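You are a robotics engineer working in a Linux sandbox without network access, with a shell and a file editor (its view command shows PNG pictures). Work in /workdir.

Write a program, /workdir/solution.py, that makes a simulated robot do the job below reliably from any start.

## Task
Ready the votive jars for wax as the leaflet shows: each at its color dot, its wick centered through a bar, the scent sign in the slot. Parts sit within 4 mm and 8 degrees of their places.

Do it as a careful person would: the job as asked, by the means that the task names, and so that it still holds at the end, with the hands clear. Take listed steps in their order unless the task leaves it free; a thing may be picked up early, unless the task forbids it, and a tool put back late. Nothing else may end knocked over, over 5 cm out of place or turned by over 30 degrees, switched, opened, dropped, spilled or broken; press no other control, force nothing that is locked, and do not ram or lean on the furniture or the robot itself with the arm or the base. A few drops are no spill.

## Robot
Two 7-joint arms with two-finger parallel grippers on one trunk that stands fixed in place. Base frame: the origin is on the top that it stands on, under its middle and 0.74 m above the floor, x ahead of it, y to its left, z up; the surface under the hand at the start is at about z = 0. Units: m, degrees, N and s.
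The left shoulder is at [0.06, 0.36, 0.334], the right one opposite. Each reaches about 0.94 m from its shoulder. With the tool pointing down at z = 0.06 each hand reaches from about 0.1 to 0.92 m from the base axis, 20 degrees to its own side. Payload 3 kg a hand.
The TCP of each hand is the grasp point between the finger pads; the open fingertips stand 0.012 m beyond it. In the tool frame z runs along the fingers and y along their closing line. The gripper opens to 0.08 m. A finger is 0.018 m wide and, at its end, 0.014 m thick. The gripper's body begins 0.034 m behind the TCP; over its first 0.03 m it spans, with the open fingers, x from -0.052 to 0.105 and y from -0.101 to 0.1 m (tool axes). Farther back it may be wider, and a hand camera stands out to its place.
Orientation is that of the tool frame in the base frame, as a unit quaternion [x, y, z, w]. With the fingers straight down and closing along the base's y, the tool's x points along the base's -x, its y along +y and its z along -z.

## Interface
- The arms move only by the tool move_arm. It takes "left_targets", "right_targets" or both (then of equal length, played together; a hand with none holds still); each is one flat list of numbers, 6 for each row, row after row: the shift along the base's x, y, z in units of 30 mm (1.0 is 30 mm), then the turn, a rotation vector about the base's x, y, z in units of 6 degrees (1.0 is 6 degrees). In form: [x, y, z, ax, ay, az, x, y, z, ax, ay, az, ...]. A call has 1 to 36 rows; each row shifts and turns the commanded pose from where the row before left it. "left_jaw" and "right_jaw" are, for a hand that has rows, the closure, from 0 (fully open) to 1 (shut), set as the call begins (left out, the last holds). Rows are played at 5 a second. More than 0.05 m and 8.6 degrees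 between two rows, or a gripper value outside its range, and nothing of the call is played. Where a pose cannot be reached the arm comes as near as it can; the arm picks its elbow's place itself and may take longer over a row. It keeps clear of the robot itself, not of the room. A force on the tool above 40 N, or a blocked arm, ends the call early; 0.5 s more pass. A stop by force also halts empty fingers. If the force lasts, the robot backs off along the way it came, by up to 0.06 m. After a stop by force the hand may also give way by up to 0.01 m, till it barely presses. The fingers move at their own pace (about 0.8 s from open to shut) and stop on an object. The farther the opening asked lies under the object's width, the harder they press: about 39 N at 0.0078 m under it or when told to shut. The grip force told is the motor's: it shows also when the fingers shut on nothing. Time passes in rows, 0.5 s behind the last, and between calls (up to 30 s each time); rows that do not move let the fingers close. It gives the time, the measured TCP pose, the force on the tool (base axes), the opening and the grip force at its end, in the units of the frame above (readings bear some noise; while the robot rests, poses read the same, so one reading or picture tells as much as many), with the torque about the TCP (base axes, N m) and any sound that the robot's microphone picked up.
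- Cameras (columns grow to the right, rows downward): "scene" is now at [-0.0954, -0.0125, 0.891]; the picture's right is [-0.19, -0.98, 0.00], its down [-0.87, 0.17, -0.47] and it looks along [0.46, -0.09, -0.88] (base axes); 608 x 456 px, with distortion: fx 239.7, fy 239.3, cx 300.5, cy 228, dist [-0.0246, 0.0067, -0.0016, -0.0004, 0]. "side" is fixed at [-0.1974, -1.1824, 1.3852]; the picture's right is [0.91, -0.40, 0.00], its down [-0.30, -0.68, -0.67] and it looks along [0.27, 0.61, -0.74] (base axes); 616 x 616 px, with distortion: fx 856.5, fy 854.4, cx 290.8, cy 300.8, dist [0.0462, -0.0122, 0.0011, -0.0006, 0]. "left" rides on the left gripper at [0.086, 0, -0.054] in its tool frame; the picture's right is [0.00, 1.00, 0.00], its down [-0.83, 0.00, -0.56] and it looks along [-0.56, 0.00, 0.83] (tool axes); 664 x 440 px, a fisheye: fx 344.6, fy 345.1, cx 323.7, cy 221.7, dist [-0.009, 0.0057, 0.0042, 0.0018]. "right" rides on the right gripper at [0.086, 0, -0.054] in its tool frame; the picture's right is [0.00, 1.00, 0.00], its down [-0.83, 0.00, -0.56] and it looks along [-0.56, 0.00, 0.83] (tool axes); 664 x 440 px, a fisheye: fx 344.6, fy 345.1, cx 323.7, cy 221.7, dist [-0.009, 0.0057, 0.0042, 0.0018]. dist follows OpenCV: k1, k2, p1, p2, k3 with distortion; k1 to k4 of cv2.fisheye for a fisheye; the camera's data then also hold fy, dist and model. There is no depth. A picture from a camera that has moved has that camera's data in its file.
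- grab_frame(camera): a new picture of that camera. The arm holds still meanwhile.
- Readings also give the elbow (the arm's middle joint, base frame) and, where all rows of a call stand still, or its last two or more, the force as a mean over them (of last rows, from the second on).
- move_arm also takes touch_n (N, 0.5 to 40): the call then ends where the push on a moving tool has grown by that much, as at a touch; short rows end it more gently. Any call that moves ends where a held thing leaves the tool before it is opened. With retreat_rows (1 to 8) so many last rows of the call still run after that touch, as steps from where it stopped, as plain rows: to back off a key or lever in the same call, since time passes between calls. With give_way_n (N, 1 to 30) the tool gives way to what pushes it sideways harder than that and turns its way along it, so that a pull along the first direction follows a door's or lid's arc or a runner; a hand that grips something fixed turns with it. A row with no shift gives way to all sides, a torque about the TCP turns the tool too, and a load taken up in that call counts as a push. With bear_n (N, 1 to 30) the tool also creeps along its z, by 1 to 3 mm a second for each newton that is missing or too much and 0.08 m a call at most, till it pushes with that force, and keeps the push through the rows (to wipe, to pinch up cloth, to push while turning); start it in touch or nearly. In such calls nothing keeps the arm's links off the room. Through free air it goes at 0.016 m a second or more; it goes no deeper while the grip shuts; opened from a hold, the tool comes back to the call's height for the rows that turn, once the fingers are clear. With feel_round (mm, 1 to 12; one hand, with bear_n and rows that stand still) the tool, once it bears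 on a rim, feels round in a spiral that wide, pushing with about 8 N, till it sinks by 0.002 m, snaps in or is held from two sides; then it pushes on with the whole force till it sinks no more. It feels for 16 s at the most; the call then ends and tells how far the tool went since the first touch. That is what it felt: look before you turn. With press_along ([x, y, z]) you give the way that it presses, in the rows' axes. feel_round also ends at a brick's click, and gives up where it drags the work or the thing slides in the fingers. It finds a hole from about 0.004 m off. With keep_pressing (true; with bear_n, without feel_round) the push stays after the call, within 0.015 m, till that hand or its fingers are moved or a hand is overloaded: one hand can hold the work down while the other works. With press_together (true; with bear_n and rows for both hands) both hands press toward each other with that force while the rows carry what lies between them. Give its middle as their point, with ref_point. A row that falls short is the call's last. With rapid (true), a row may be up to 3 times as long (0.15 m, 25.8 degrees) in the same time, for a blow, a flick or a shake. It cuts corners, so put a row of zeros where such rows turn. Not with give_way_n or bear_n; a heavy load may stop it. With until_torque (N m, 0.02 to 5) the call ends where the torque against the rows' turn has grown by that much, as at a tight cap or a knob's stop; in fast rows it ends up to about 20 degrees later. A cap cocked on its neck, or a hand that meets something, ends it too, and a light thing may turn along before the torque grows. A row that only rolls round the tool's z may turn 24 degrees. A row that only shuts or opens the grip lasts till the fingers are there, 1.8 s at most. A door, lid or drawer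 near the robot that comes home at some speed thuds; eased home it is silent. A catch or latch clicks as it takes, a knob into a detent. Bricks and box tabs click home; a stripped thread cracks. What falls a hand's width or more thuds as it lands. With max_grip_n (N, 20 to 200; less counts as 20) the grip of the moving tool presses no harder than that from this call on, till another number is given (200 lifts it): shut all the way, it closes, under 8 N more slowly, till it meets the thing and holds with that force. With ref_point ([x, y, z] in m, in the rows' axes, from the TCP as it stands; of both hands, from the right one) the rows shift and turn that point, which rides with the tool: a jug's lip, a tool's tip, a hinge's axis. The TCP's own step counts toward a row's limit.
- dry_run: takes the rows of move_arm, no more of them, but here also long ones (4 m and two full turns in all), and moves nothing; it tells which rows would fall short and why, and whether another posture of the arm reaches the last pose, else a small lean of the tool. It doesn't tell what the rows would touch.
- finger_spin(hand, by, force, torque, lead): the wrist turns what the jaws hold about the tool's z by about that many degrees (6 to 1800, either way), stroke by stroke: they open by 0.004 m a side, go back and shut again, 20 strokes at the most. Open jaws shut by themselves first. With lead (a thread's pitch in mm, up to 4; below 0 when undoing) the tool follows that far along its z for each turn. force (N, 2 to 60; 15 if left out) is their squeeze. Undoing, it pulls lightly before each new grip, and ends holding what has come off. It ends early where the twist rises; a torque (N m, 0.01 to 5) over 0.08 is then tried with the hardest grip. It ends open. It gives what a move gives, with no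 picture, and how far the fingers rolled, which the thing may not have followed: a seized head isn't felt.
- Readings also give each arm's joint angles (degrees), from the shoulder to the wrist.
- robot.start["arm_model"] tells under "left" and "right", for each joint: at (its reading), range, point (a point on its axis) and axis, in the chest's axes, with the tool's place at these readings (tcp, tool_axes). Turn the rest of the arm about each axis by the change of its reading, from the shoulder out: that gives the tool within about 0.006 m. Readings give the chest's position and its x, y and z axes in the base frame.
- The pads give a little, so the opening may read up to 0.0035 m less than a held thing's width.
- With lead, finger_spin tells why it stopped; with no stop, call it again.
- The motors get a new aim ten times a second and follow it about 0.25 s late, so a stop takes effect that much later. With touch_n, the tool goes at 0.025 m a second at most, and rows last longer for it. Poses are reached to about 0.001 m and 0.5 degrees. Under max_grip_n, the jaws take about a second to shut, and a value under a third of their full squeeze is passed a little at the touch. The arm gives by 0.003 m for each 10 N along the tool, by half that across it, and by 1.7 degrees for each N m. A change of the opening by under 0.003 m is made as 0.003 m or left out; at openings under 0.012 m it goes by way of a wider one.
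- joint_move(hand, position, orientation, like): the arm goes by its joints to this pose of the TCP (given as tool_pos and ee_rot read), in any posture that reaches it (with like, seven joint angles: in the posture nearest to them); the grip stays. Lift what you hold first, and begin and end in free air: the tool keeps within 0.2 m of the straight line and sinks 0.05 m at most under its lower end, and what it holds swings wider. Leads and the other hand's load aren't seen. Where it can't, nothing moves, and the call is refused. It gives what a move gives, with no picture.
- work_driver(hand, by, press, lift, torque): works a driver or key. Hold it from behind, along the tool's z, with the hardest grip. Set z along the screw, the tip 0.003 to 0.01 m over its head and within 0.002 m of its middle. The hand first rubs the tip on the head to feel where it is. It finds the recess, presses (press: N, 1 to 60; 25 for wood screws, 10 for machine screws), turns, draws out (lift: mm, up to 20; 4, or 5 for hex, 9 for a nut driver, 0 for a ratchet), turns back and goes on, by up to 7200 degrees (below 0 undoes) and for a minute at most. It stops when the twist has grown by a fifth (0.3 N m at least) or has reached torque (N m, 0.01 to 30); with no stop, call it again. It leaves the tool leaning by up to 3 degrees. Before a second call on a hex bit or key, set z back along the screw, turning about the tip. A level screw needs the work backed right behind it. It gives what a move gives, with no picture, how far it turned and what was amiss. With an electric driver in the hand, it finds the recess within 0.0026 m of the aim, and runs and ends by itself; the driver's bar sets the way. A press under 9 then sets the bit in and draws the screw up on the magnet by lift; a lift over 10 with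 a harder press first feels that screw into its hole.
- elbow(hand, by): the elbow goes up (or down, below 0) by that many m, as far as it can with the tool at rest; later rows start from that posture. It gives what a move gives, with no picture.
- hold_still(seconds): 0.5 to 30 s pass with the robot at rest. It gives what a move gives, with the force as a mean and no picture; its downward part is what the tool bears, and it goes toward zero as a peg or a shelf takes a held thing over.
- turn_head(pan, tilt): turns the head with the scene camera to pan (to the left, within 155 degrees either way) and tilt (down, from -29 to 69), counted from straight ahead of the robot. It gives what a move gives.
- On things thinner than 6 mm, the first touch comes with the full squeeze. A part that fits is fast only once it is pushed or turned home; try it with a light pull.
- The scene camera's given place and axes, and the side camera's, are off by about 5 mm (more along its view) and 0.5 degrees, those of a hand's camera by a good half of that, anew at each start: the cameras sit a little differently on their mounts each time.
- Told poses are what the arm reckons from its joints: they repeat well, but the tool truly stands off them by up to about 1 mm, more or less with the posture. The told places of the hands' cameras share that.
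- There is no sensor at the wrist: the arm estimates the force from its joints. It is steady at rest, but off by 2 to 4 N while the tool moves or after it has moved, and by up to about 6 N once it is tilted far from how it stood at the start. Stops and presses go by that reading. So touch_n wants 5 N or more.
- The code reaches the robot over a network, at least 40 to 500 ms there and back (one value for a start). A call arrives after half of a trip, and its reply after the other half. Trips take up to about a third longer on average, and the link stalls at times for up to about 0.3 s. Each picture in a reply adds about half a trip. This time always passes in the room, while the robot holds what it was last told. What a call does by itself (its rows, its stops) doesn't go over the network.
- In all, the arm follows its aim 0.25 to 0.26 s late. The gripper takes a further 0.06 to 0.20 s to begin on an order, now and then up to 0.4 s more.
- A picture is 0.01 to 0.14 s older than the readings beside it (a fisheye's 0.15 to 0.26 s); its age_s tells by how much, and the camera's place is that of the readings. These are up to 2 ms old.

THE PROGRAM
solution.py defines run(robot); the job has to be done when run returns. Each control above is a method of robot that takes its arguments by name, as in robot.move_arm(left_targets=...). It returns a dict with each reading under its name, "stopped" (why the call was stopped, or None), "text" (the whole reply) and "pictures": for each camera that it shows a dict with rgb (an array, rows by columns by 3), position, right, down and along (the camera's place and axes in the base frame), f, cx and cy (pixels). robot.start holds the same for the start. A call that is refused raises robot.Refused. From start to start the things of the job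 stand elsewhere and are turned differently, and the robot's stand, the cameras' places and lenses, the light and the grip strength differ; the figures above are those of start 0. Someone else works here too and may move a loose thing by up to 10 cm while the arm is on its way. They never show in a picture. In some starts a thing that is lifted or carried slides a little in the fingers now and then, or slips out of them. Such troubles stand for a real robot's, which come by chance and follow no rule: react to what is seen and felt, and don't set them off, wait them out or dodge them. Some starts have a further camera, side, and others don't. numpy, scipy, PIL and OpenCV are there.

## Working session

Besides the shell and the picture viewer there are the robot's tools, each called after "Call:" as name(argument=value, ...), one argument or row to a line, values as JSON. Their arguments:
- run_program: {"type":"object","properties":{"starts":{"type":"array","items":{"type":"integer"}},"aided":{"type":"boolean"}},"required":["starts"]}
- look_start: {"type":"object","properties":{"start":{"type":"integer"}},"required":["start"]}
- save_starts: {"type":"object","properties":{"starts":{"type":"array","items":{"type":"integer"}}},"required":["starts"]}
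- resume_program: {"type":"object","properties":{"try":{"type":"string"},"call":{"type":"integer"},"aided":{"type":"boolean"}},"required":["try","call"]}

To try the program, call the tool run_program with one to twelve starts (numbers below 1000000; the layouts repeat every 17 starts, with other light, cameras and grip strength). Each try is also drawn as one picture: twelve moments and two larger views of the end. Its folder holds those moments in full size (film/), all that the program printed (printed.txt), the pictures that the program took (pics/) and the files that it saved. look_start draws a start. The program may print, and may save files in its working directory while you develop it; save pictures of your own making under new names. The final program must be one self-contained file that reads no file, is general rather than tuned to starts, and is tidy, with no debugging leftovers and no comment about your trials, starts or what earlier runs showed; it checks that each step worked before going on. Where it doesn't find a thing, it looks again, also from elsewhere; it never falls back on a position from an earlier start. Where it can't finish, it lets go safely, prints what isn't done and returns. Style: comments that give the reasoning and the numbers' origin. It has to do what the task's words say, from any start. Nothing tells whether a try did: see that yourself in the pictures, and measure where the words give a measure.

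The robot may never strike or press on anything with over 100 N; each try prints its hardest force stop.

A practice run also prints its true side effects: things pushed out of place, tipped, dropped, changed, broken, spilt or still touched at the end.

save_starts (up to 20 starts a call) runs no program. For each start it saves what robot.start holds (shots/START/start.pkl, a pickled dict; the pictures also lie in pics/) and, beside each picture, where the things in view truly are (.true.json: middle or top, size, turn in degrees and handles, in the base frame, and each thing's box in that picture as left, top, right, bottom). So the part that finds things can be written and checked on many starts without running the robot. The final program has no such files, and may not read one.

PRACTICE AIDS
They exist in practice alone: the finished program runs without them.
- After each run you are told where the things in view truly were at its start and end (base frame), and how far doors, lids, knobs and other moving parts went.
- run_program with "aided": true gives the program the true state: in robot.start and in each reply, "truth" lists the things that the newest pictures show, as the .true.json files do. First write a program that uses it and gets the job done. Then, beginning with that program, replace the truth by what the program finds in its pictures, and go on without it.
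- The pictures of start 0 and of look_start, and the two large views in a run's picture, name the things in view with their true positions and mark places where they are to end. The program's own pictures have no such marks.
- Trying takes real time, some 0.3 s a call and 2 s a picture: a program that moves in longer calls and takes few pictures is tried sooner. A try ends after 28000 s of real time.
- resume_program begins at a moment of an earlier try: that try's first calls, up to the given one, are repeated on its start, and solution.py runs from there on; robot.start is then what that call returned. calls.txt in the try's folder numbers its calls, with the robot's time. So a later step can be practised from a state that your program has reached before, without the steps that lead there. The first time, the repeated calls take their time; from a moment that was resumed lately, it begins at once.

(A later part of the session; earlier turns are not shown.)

View /workdir/v/sc0.png

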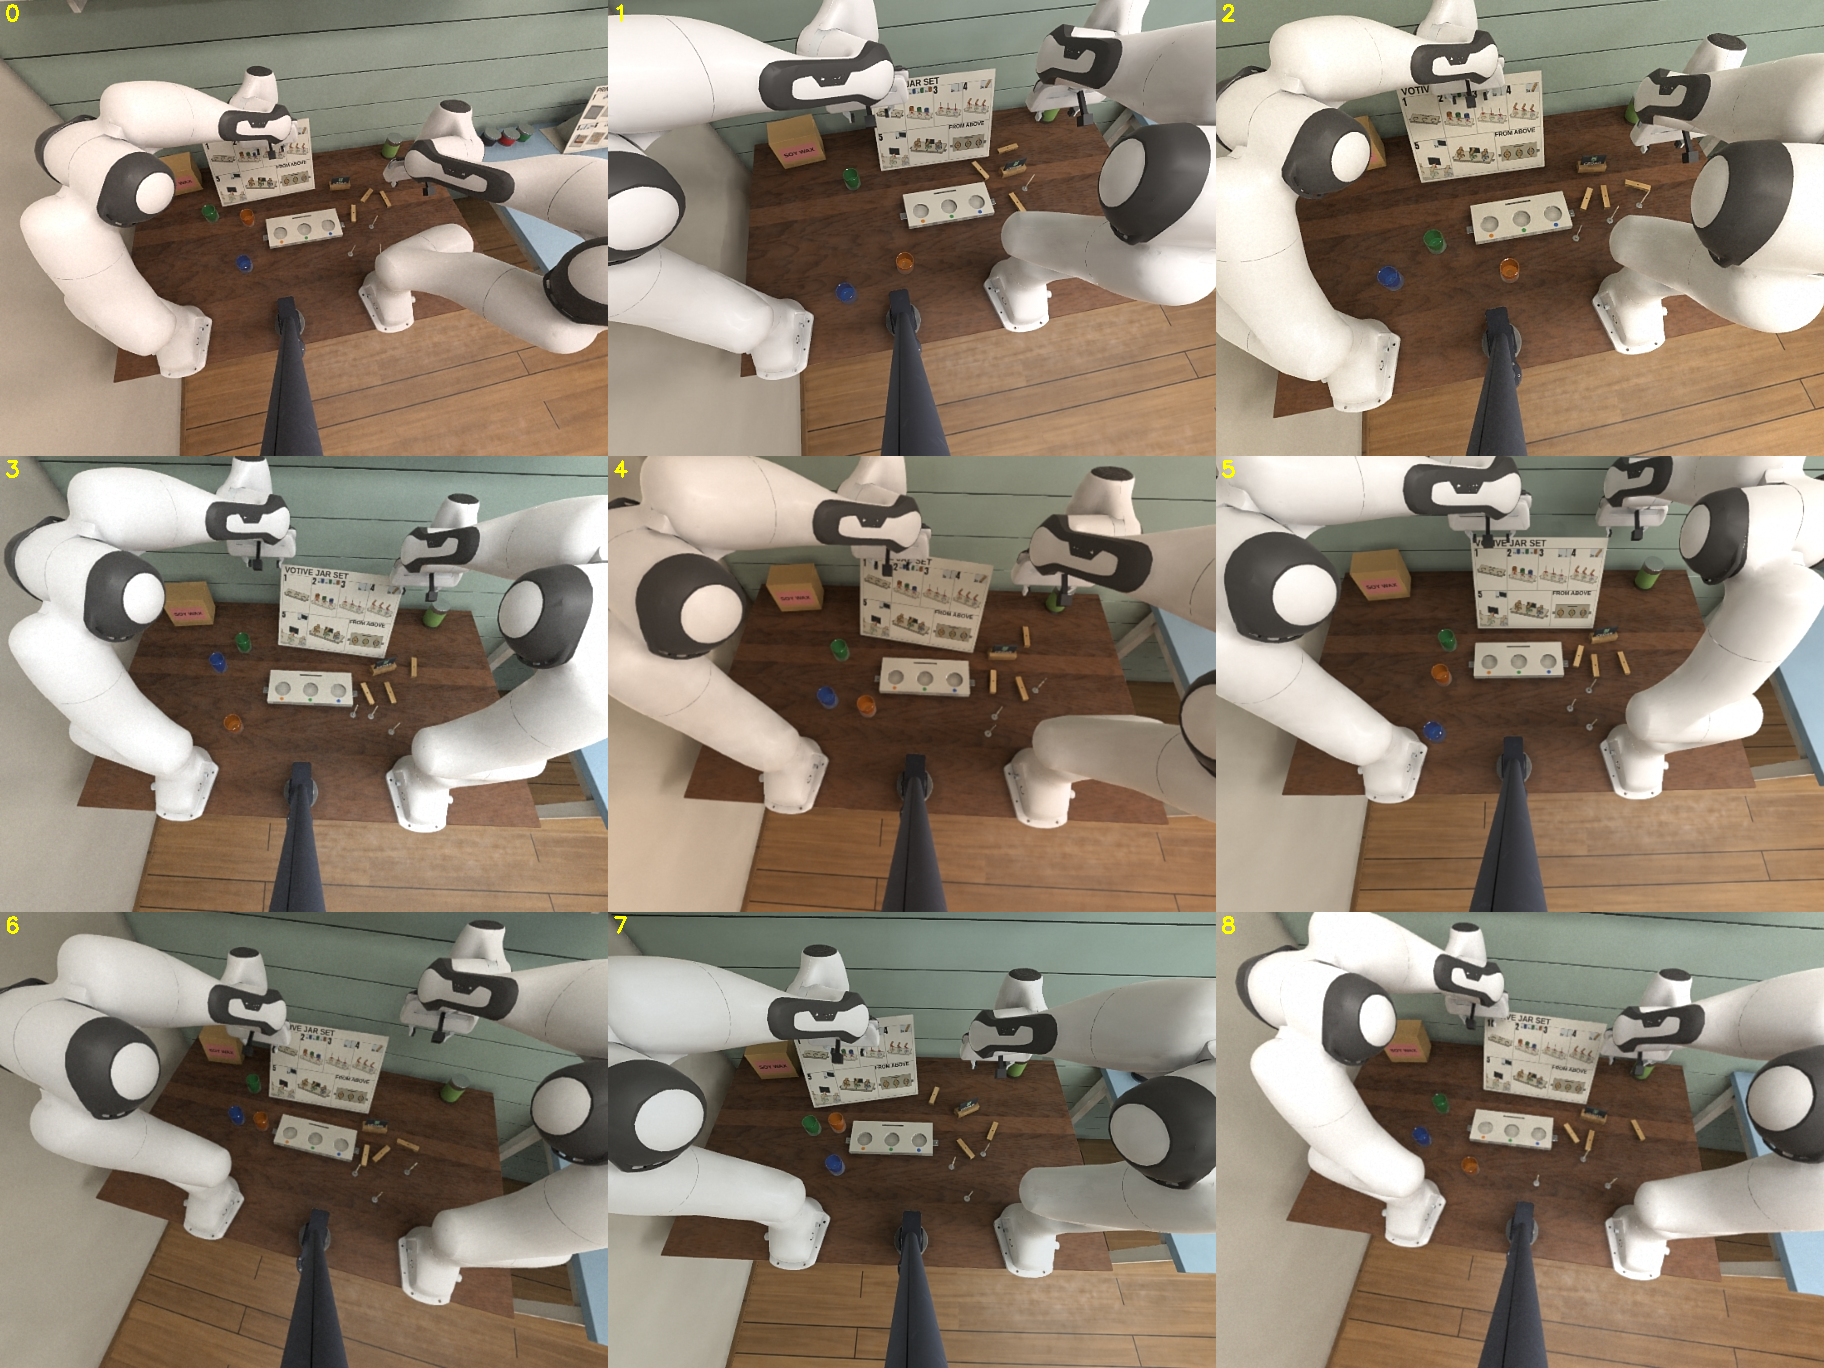

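View /workdir/v/sc1.png

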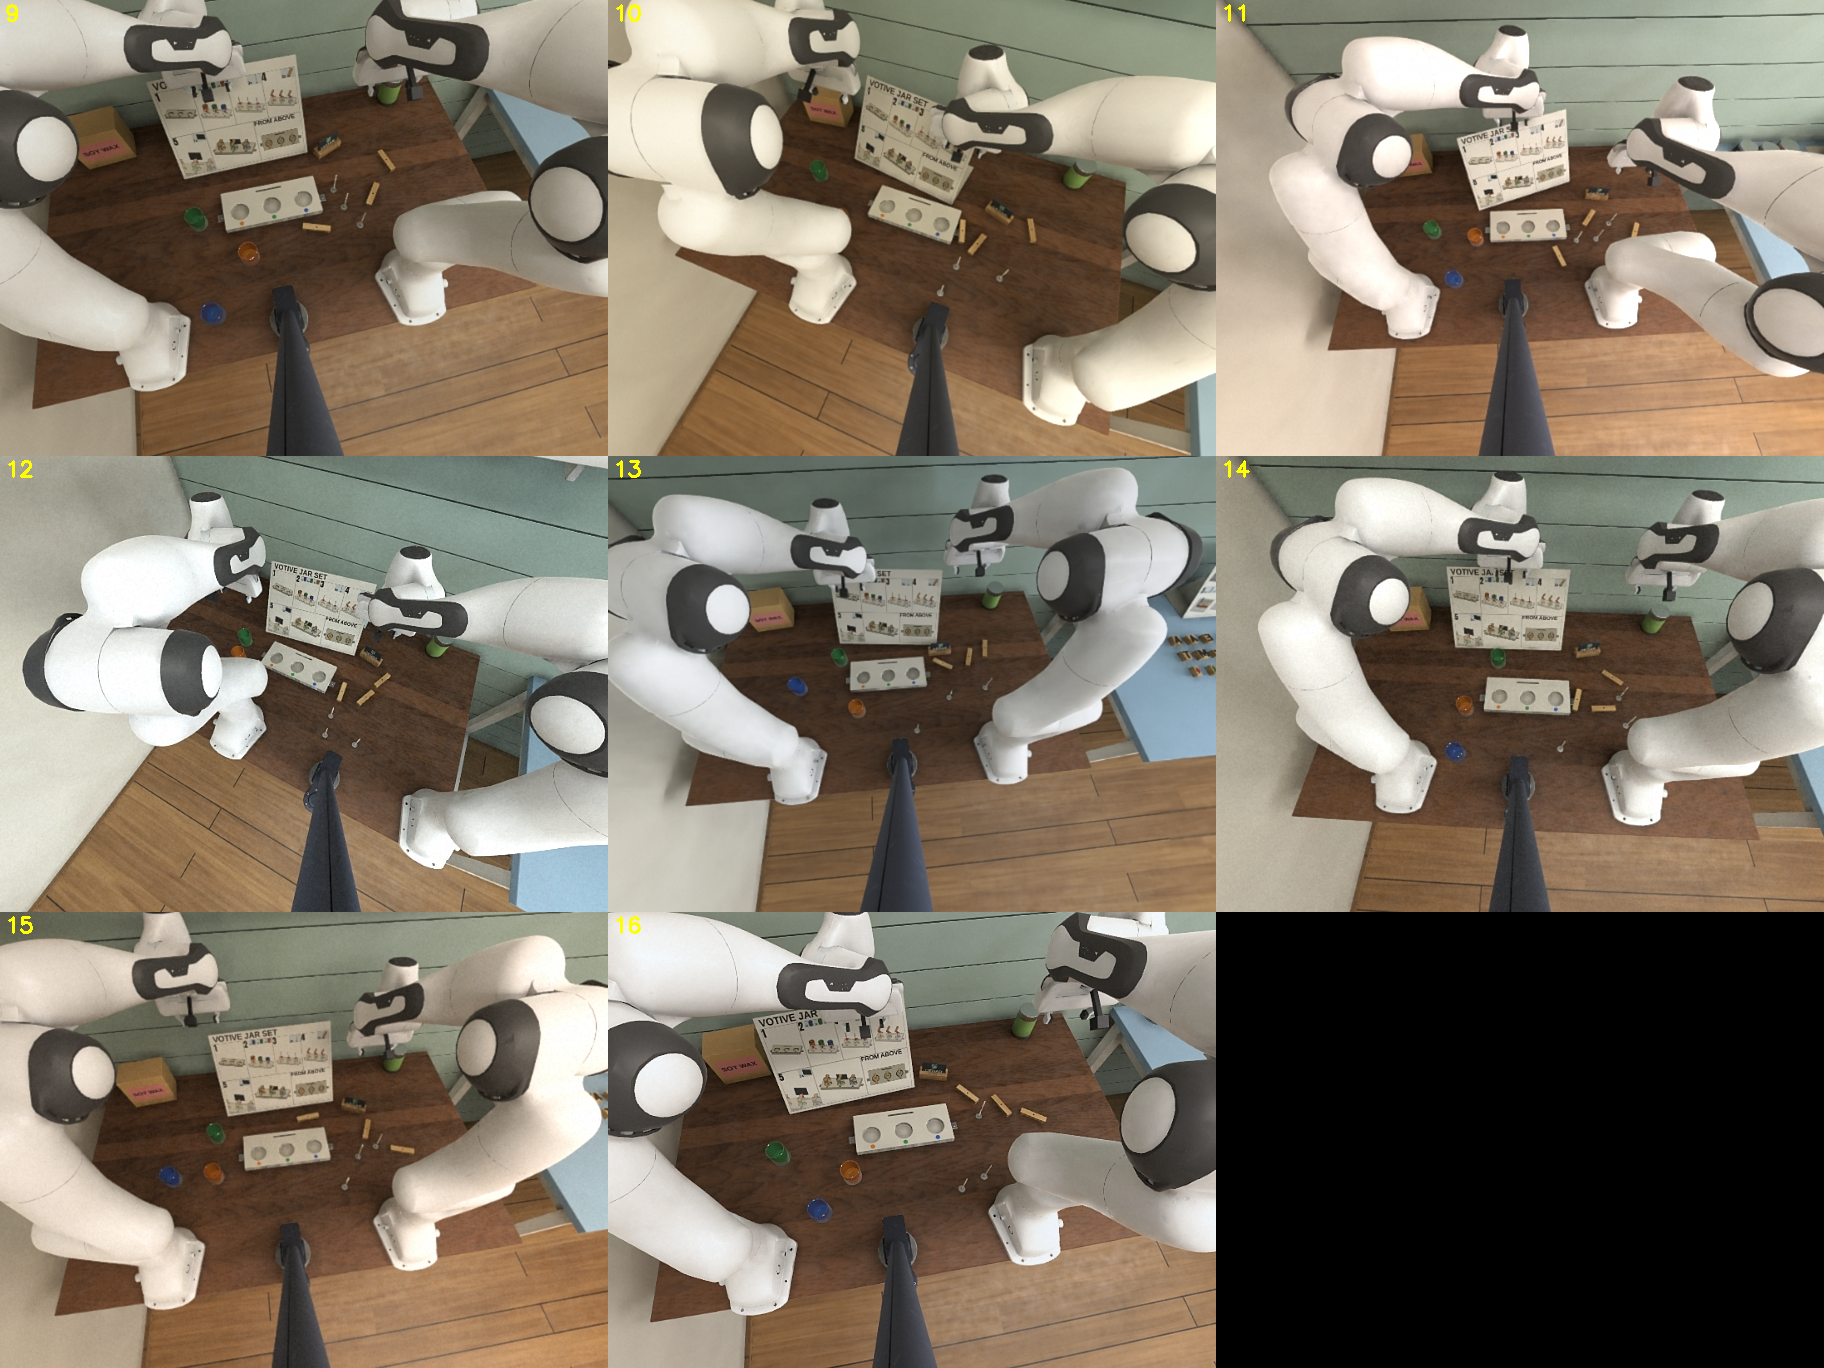

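View /workdir/v/r0.png

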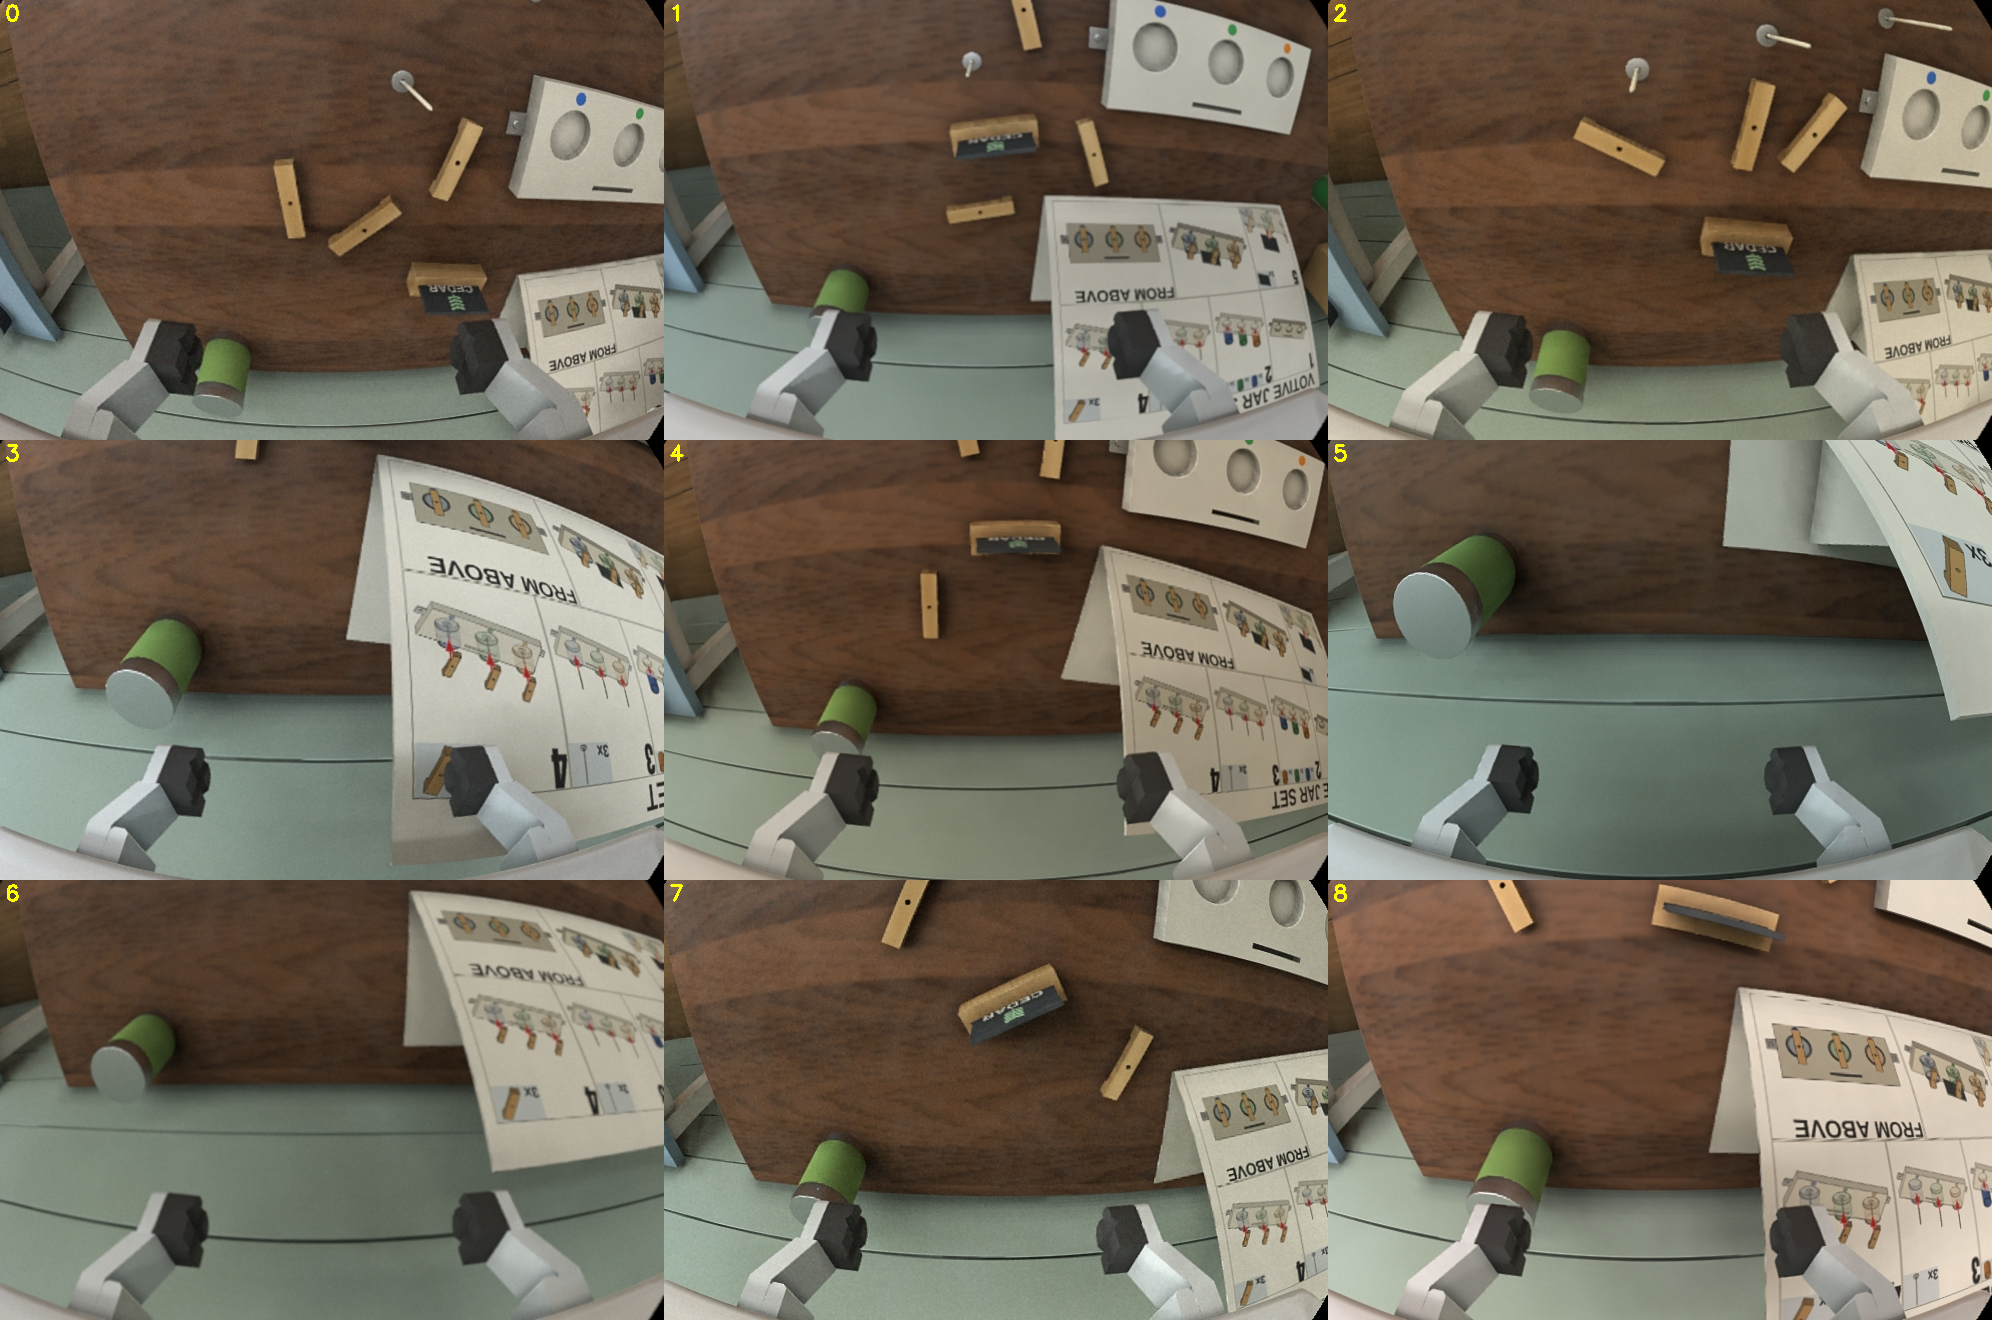

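View /workdir/v/l0.png

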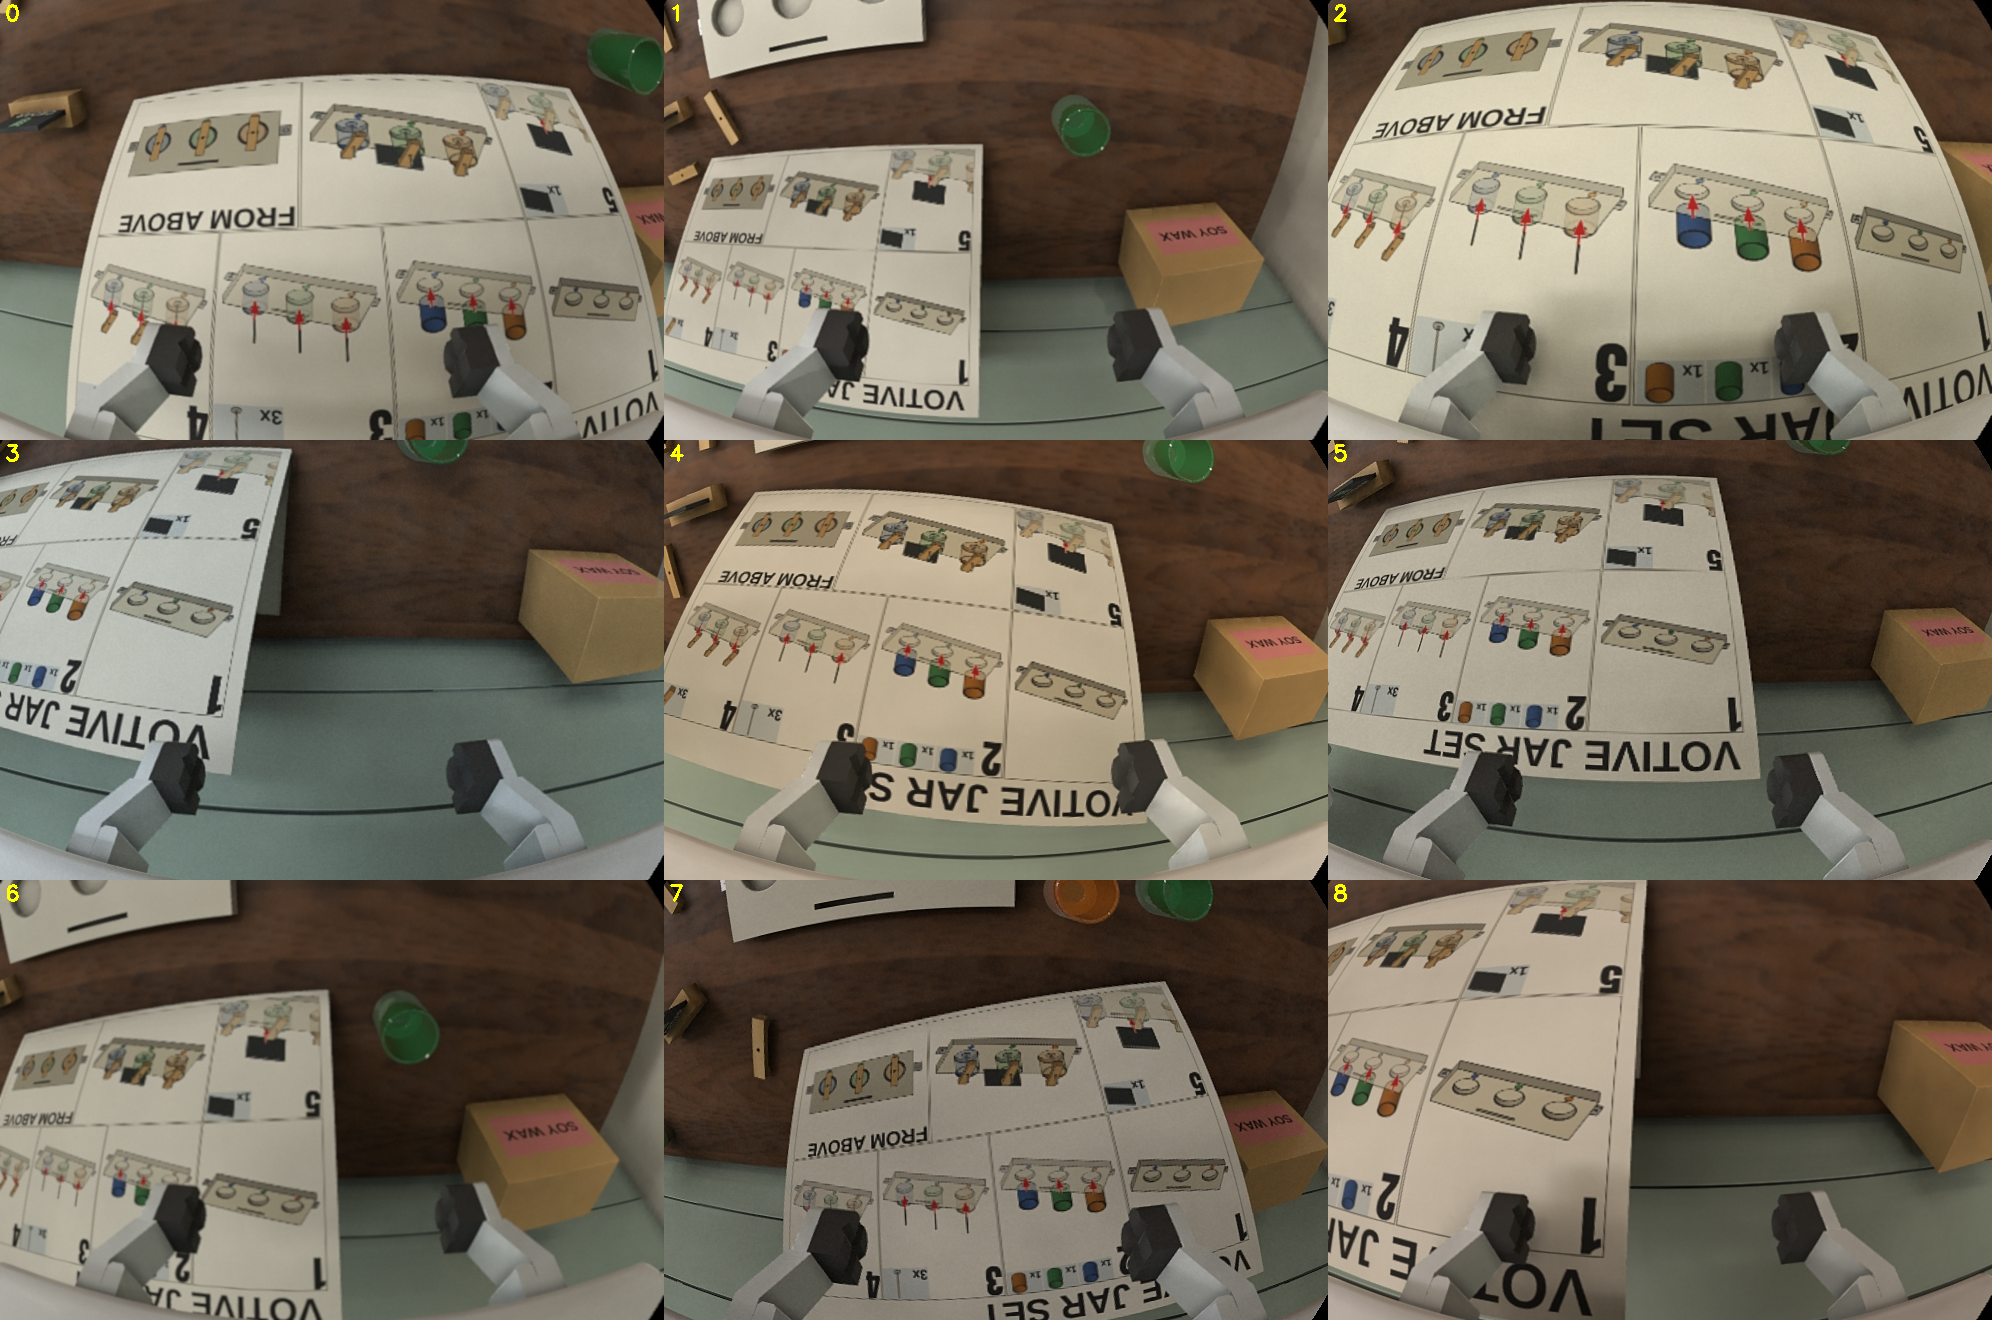

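```bash
cd /workdir; python3 -c "
import cv2, numpy as np
a=cv2.imread('shots/2/pics/000_left.png'); a=cv2.rotate(a,cv2.ROTATE_180)
cv2.imwrite('v/leaf.png',cv2.resize(a,None,fx=2.6,fy=2.6,interpolation=cv2.INTER_CUBIC))
a=cv2.imread('shots/2/pics/000_right.png')
cv2.imwrite('v/r2.png',cv2.resize(a[0:300,220:664],None,fx=4,fy=4,interpolation=cv2.INTER_CUBIC))
"
```

```text
(no output)
```

View /workdir/v/leaf.png

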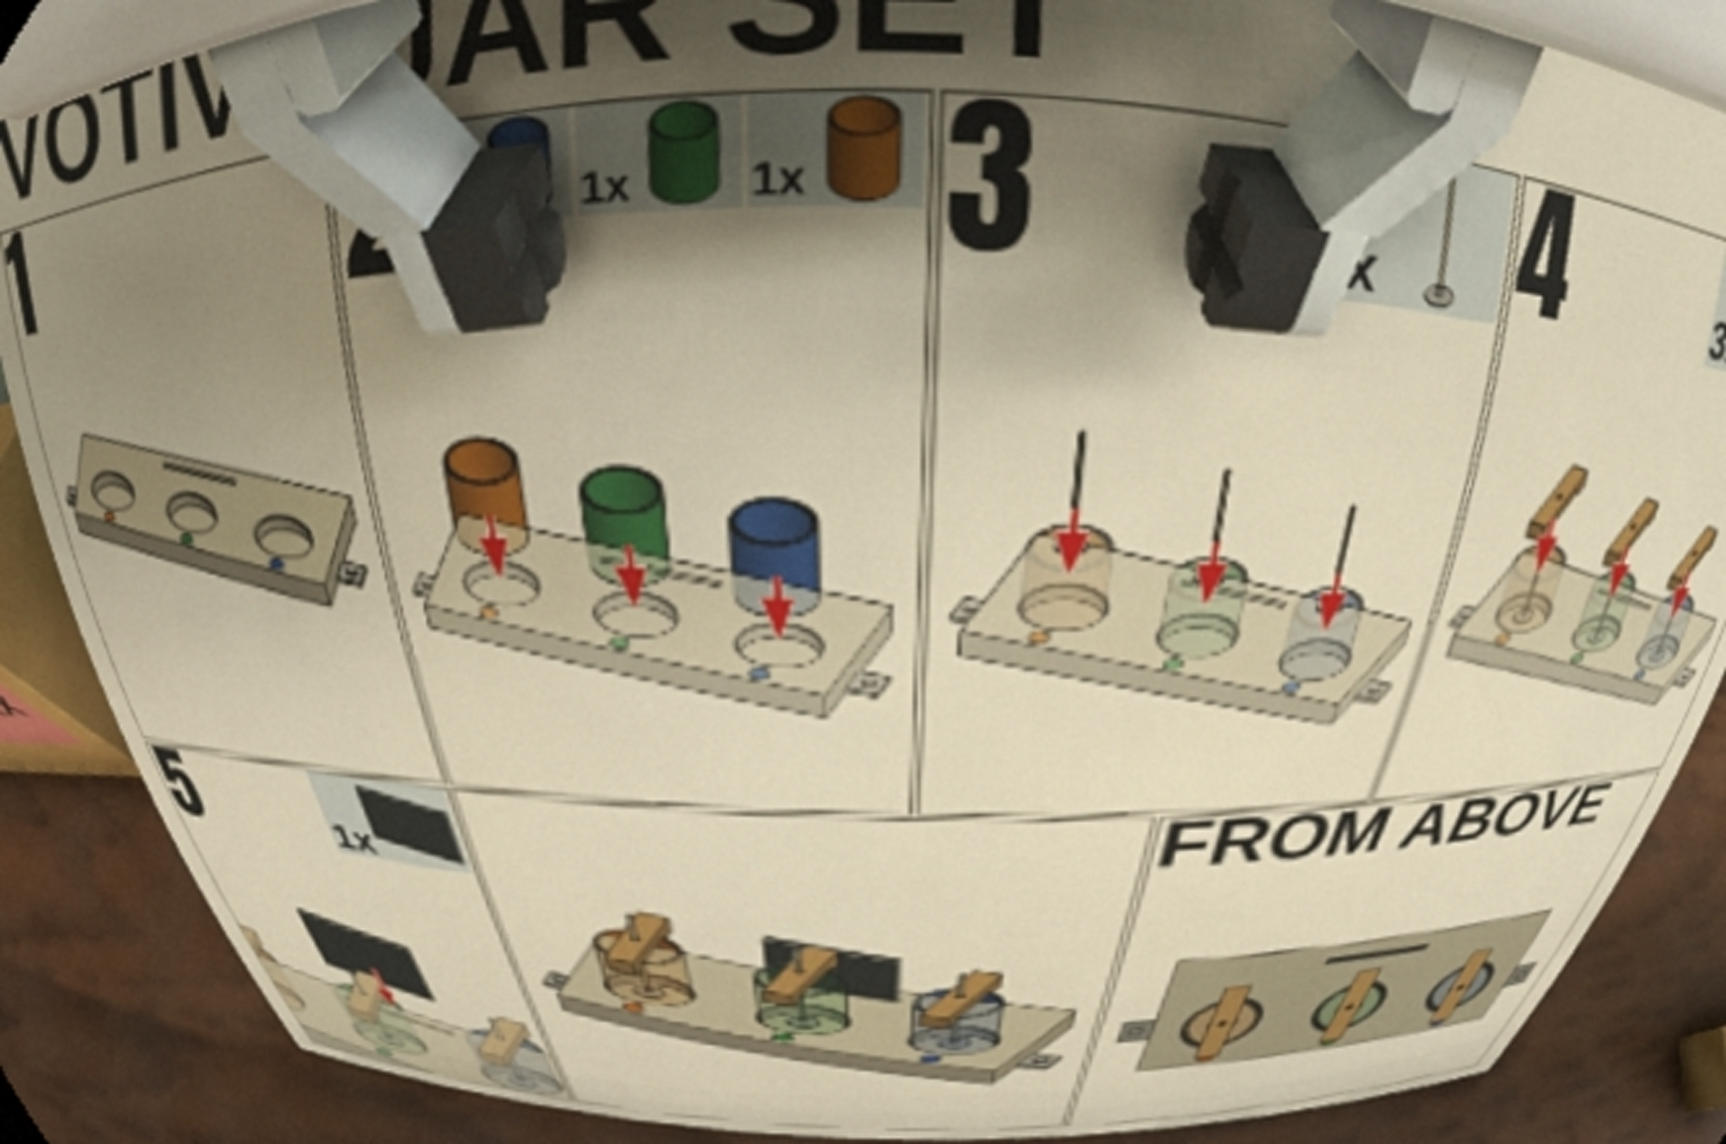

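View /workdir/v/r2.png

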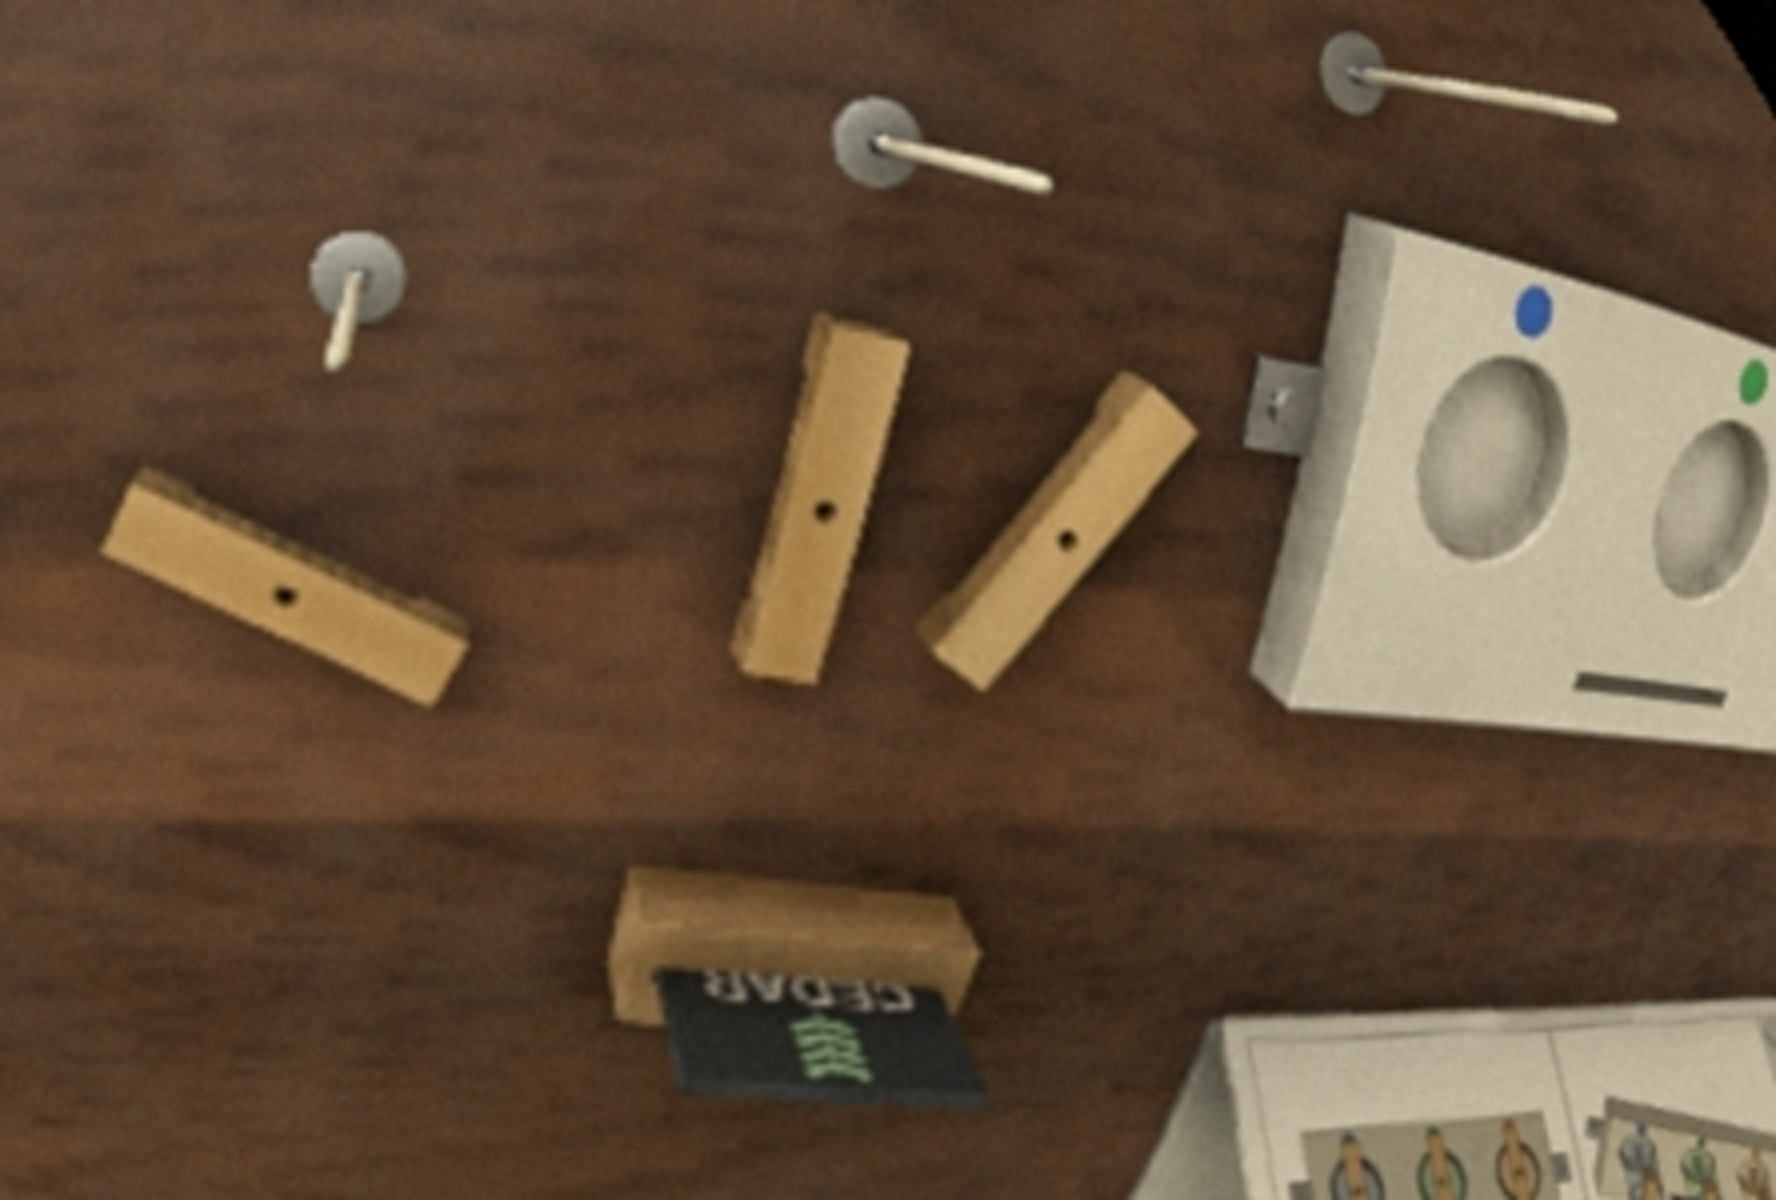

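Call:
look_start(
  start=10,
)

```text
clock: 0.0
left_tool_pos: [0.4662, 0.4847, 0.3333]
left_ee_rot: [0.0, 1.0, -0.001, 0.0]
left_wrist_force: [0.0, 0.0, 0.0]
left_ft_torque: [0.0, 0.0, 0.0]
left_opening: 0.08
left_grasp_force: 0.1
left_joint angles: [-18.7, -21.3, 1.5, 140.9, 0.7, 60.4, -17.7]
left_elbow: [0.0252, 0.3461, 0.6579]
right_tool_pos: [0.4782, 0.0828, 0.2579]
right_ee_rot: [0.0, 1.0, 0.0, 0.0]
right_wrist_force: [0.0, 0.0, 0.0]
right_ft_torque: [0.0, 0.0, 0.0]
right_opening: 0.08
right_grasp_force: 0.0
right_joint angles: [42.7, 14.7, 4.2, 110.6, -1.3, 54.8, 47.5]
right_elbow: [0.1728, -0.2471, 0.619]
chest position: [0.0001, -0.0001, 0.3341]
chest axes: [[1.0, 0.0, 0.0], [0.0, 1.0, 0.0], [0.0, 0.0, 1.0]]
head pan, tilt: [20.7, 63.7]
pictures: runs/002_start10/pics/000_scene.png, runs/002_start10/pics/000_right.png, runs/002_start10/pics/000_left.png, runs/002_start10/pics/000_side.png
```

View /workdir/runs/002_start10/pics/000_side.png

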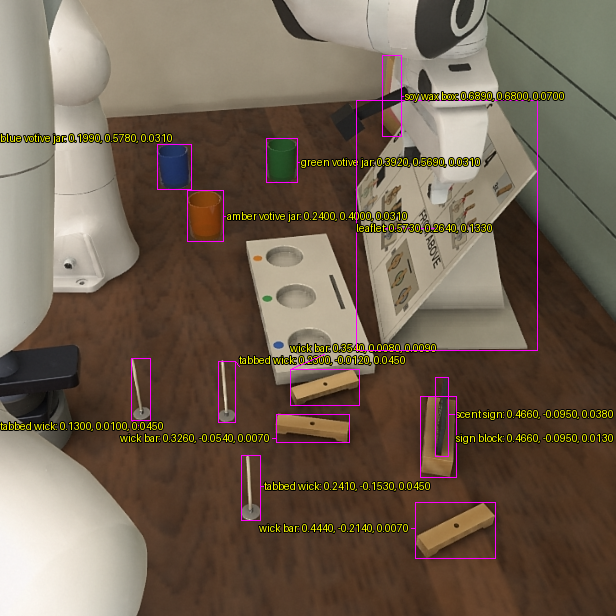

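```bash
cd /workdir; ls -R runs | head -30; python3 -c "
import cv2, numpy as np
def mont(cam, ids, cols, name, sc=1):
    ims=[cv2.imread(f'shots/{s}/pics/000_{cam}.png') for s in ids]
    for im,s in zip(ims,ids): cv2.putText(im,str(s),(5,20),0,0.7,(0,255,255),2)
    while len(ims)%cols: ims.append(np.zeros_like(ims[0]))
    m=np.vstack([np.hstack(ims[i:i+cols]) for i in range(0,len(ims),cols)])
    cv2.imwrite(name,cv2.resize(m,None,fx=sc,fy=sc))
mont('right',range(9,17),3,'v/r1.png')
mont('side',[3,5,9,10,12,14],3,'v/sd0.png')
"
```

```text
runs:
002_start10

runs/002_start10:
pics

runs/002_start10/pics:
000_left.json
000_left.png
000_right.json
000_right.png
000_scene.json
000_scene.png
000_side.json
000_side.png
```

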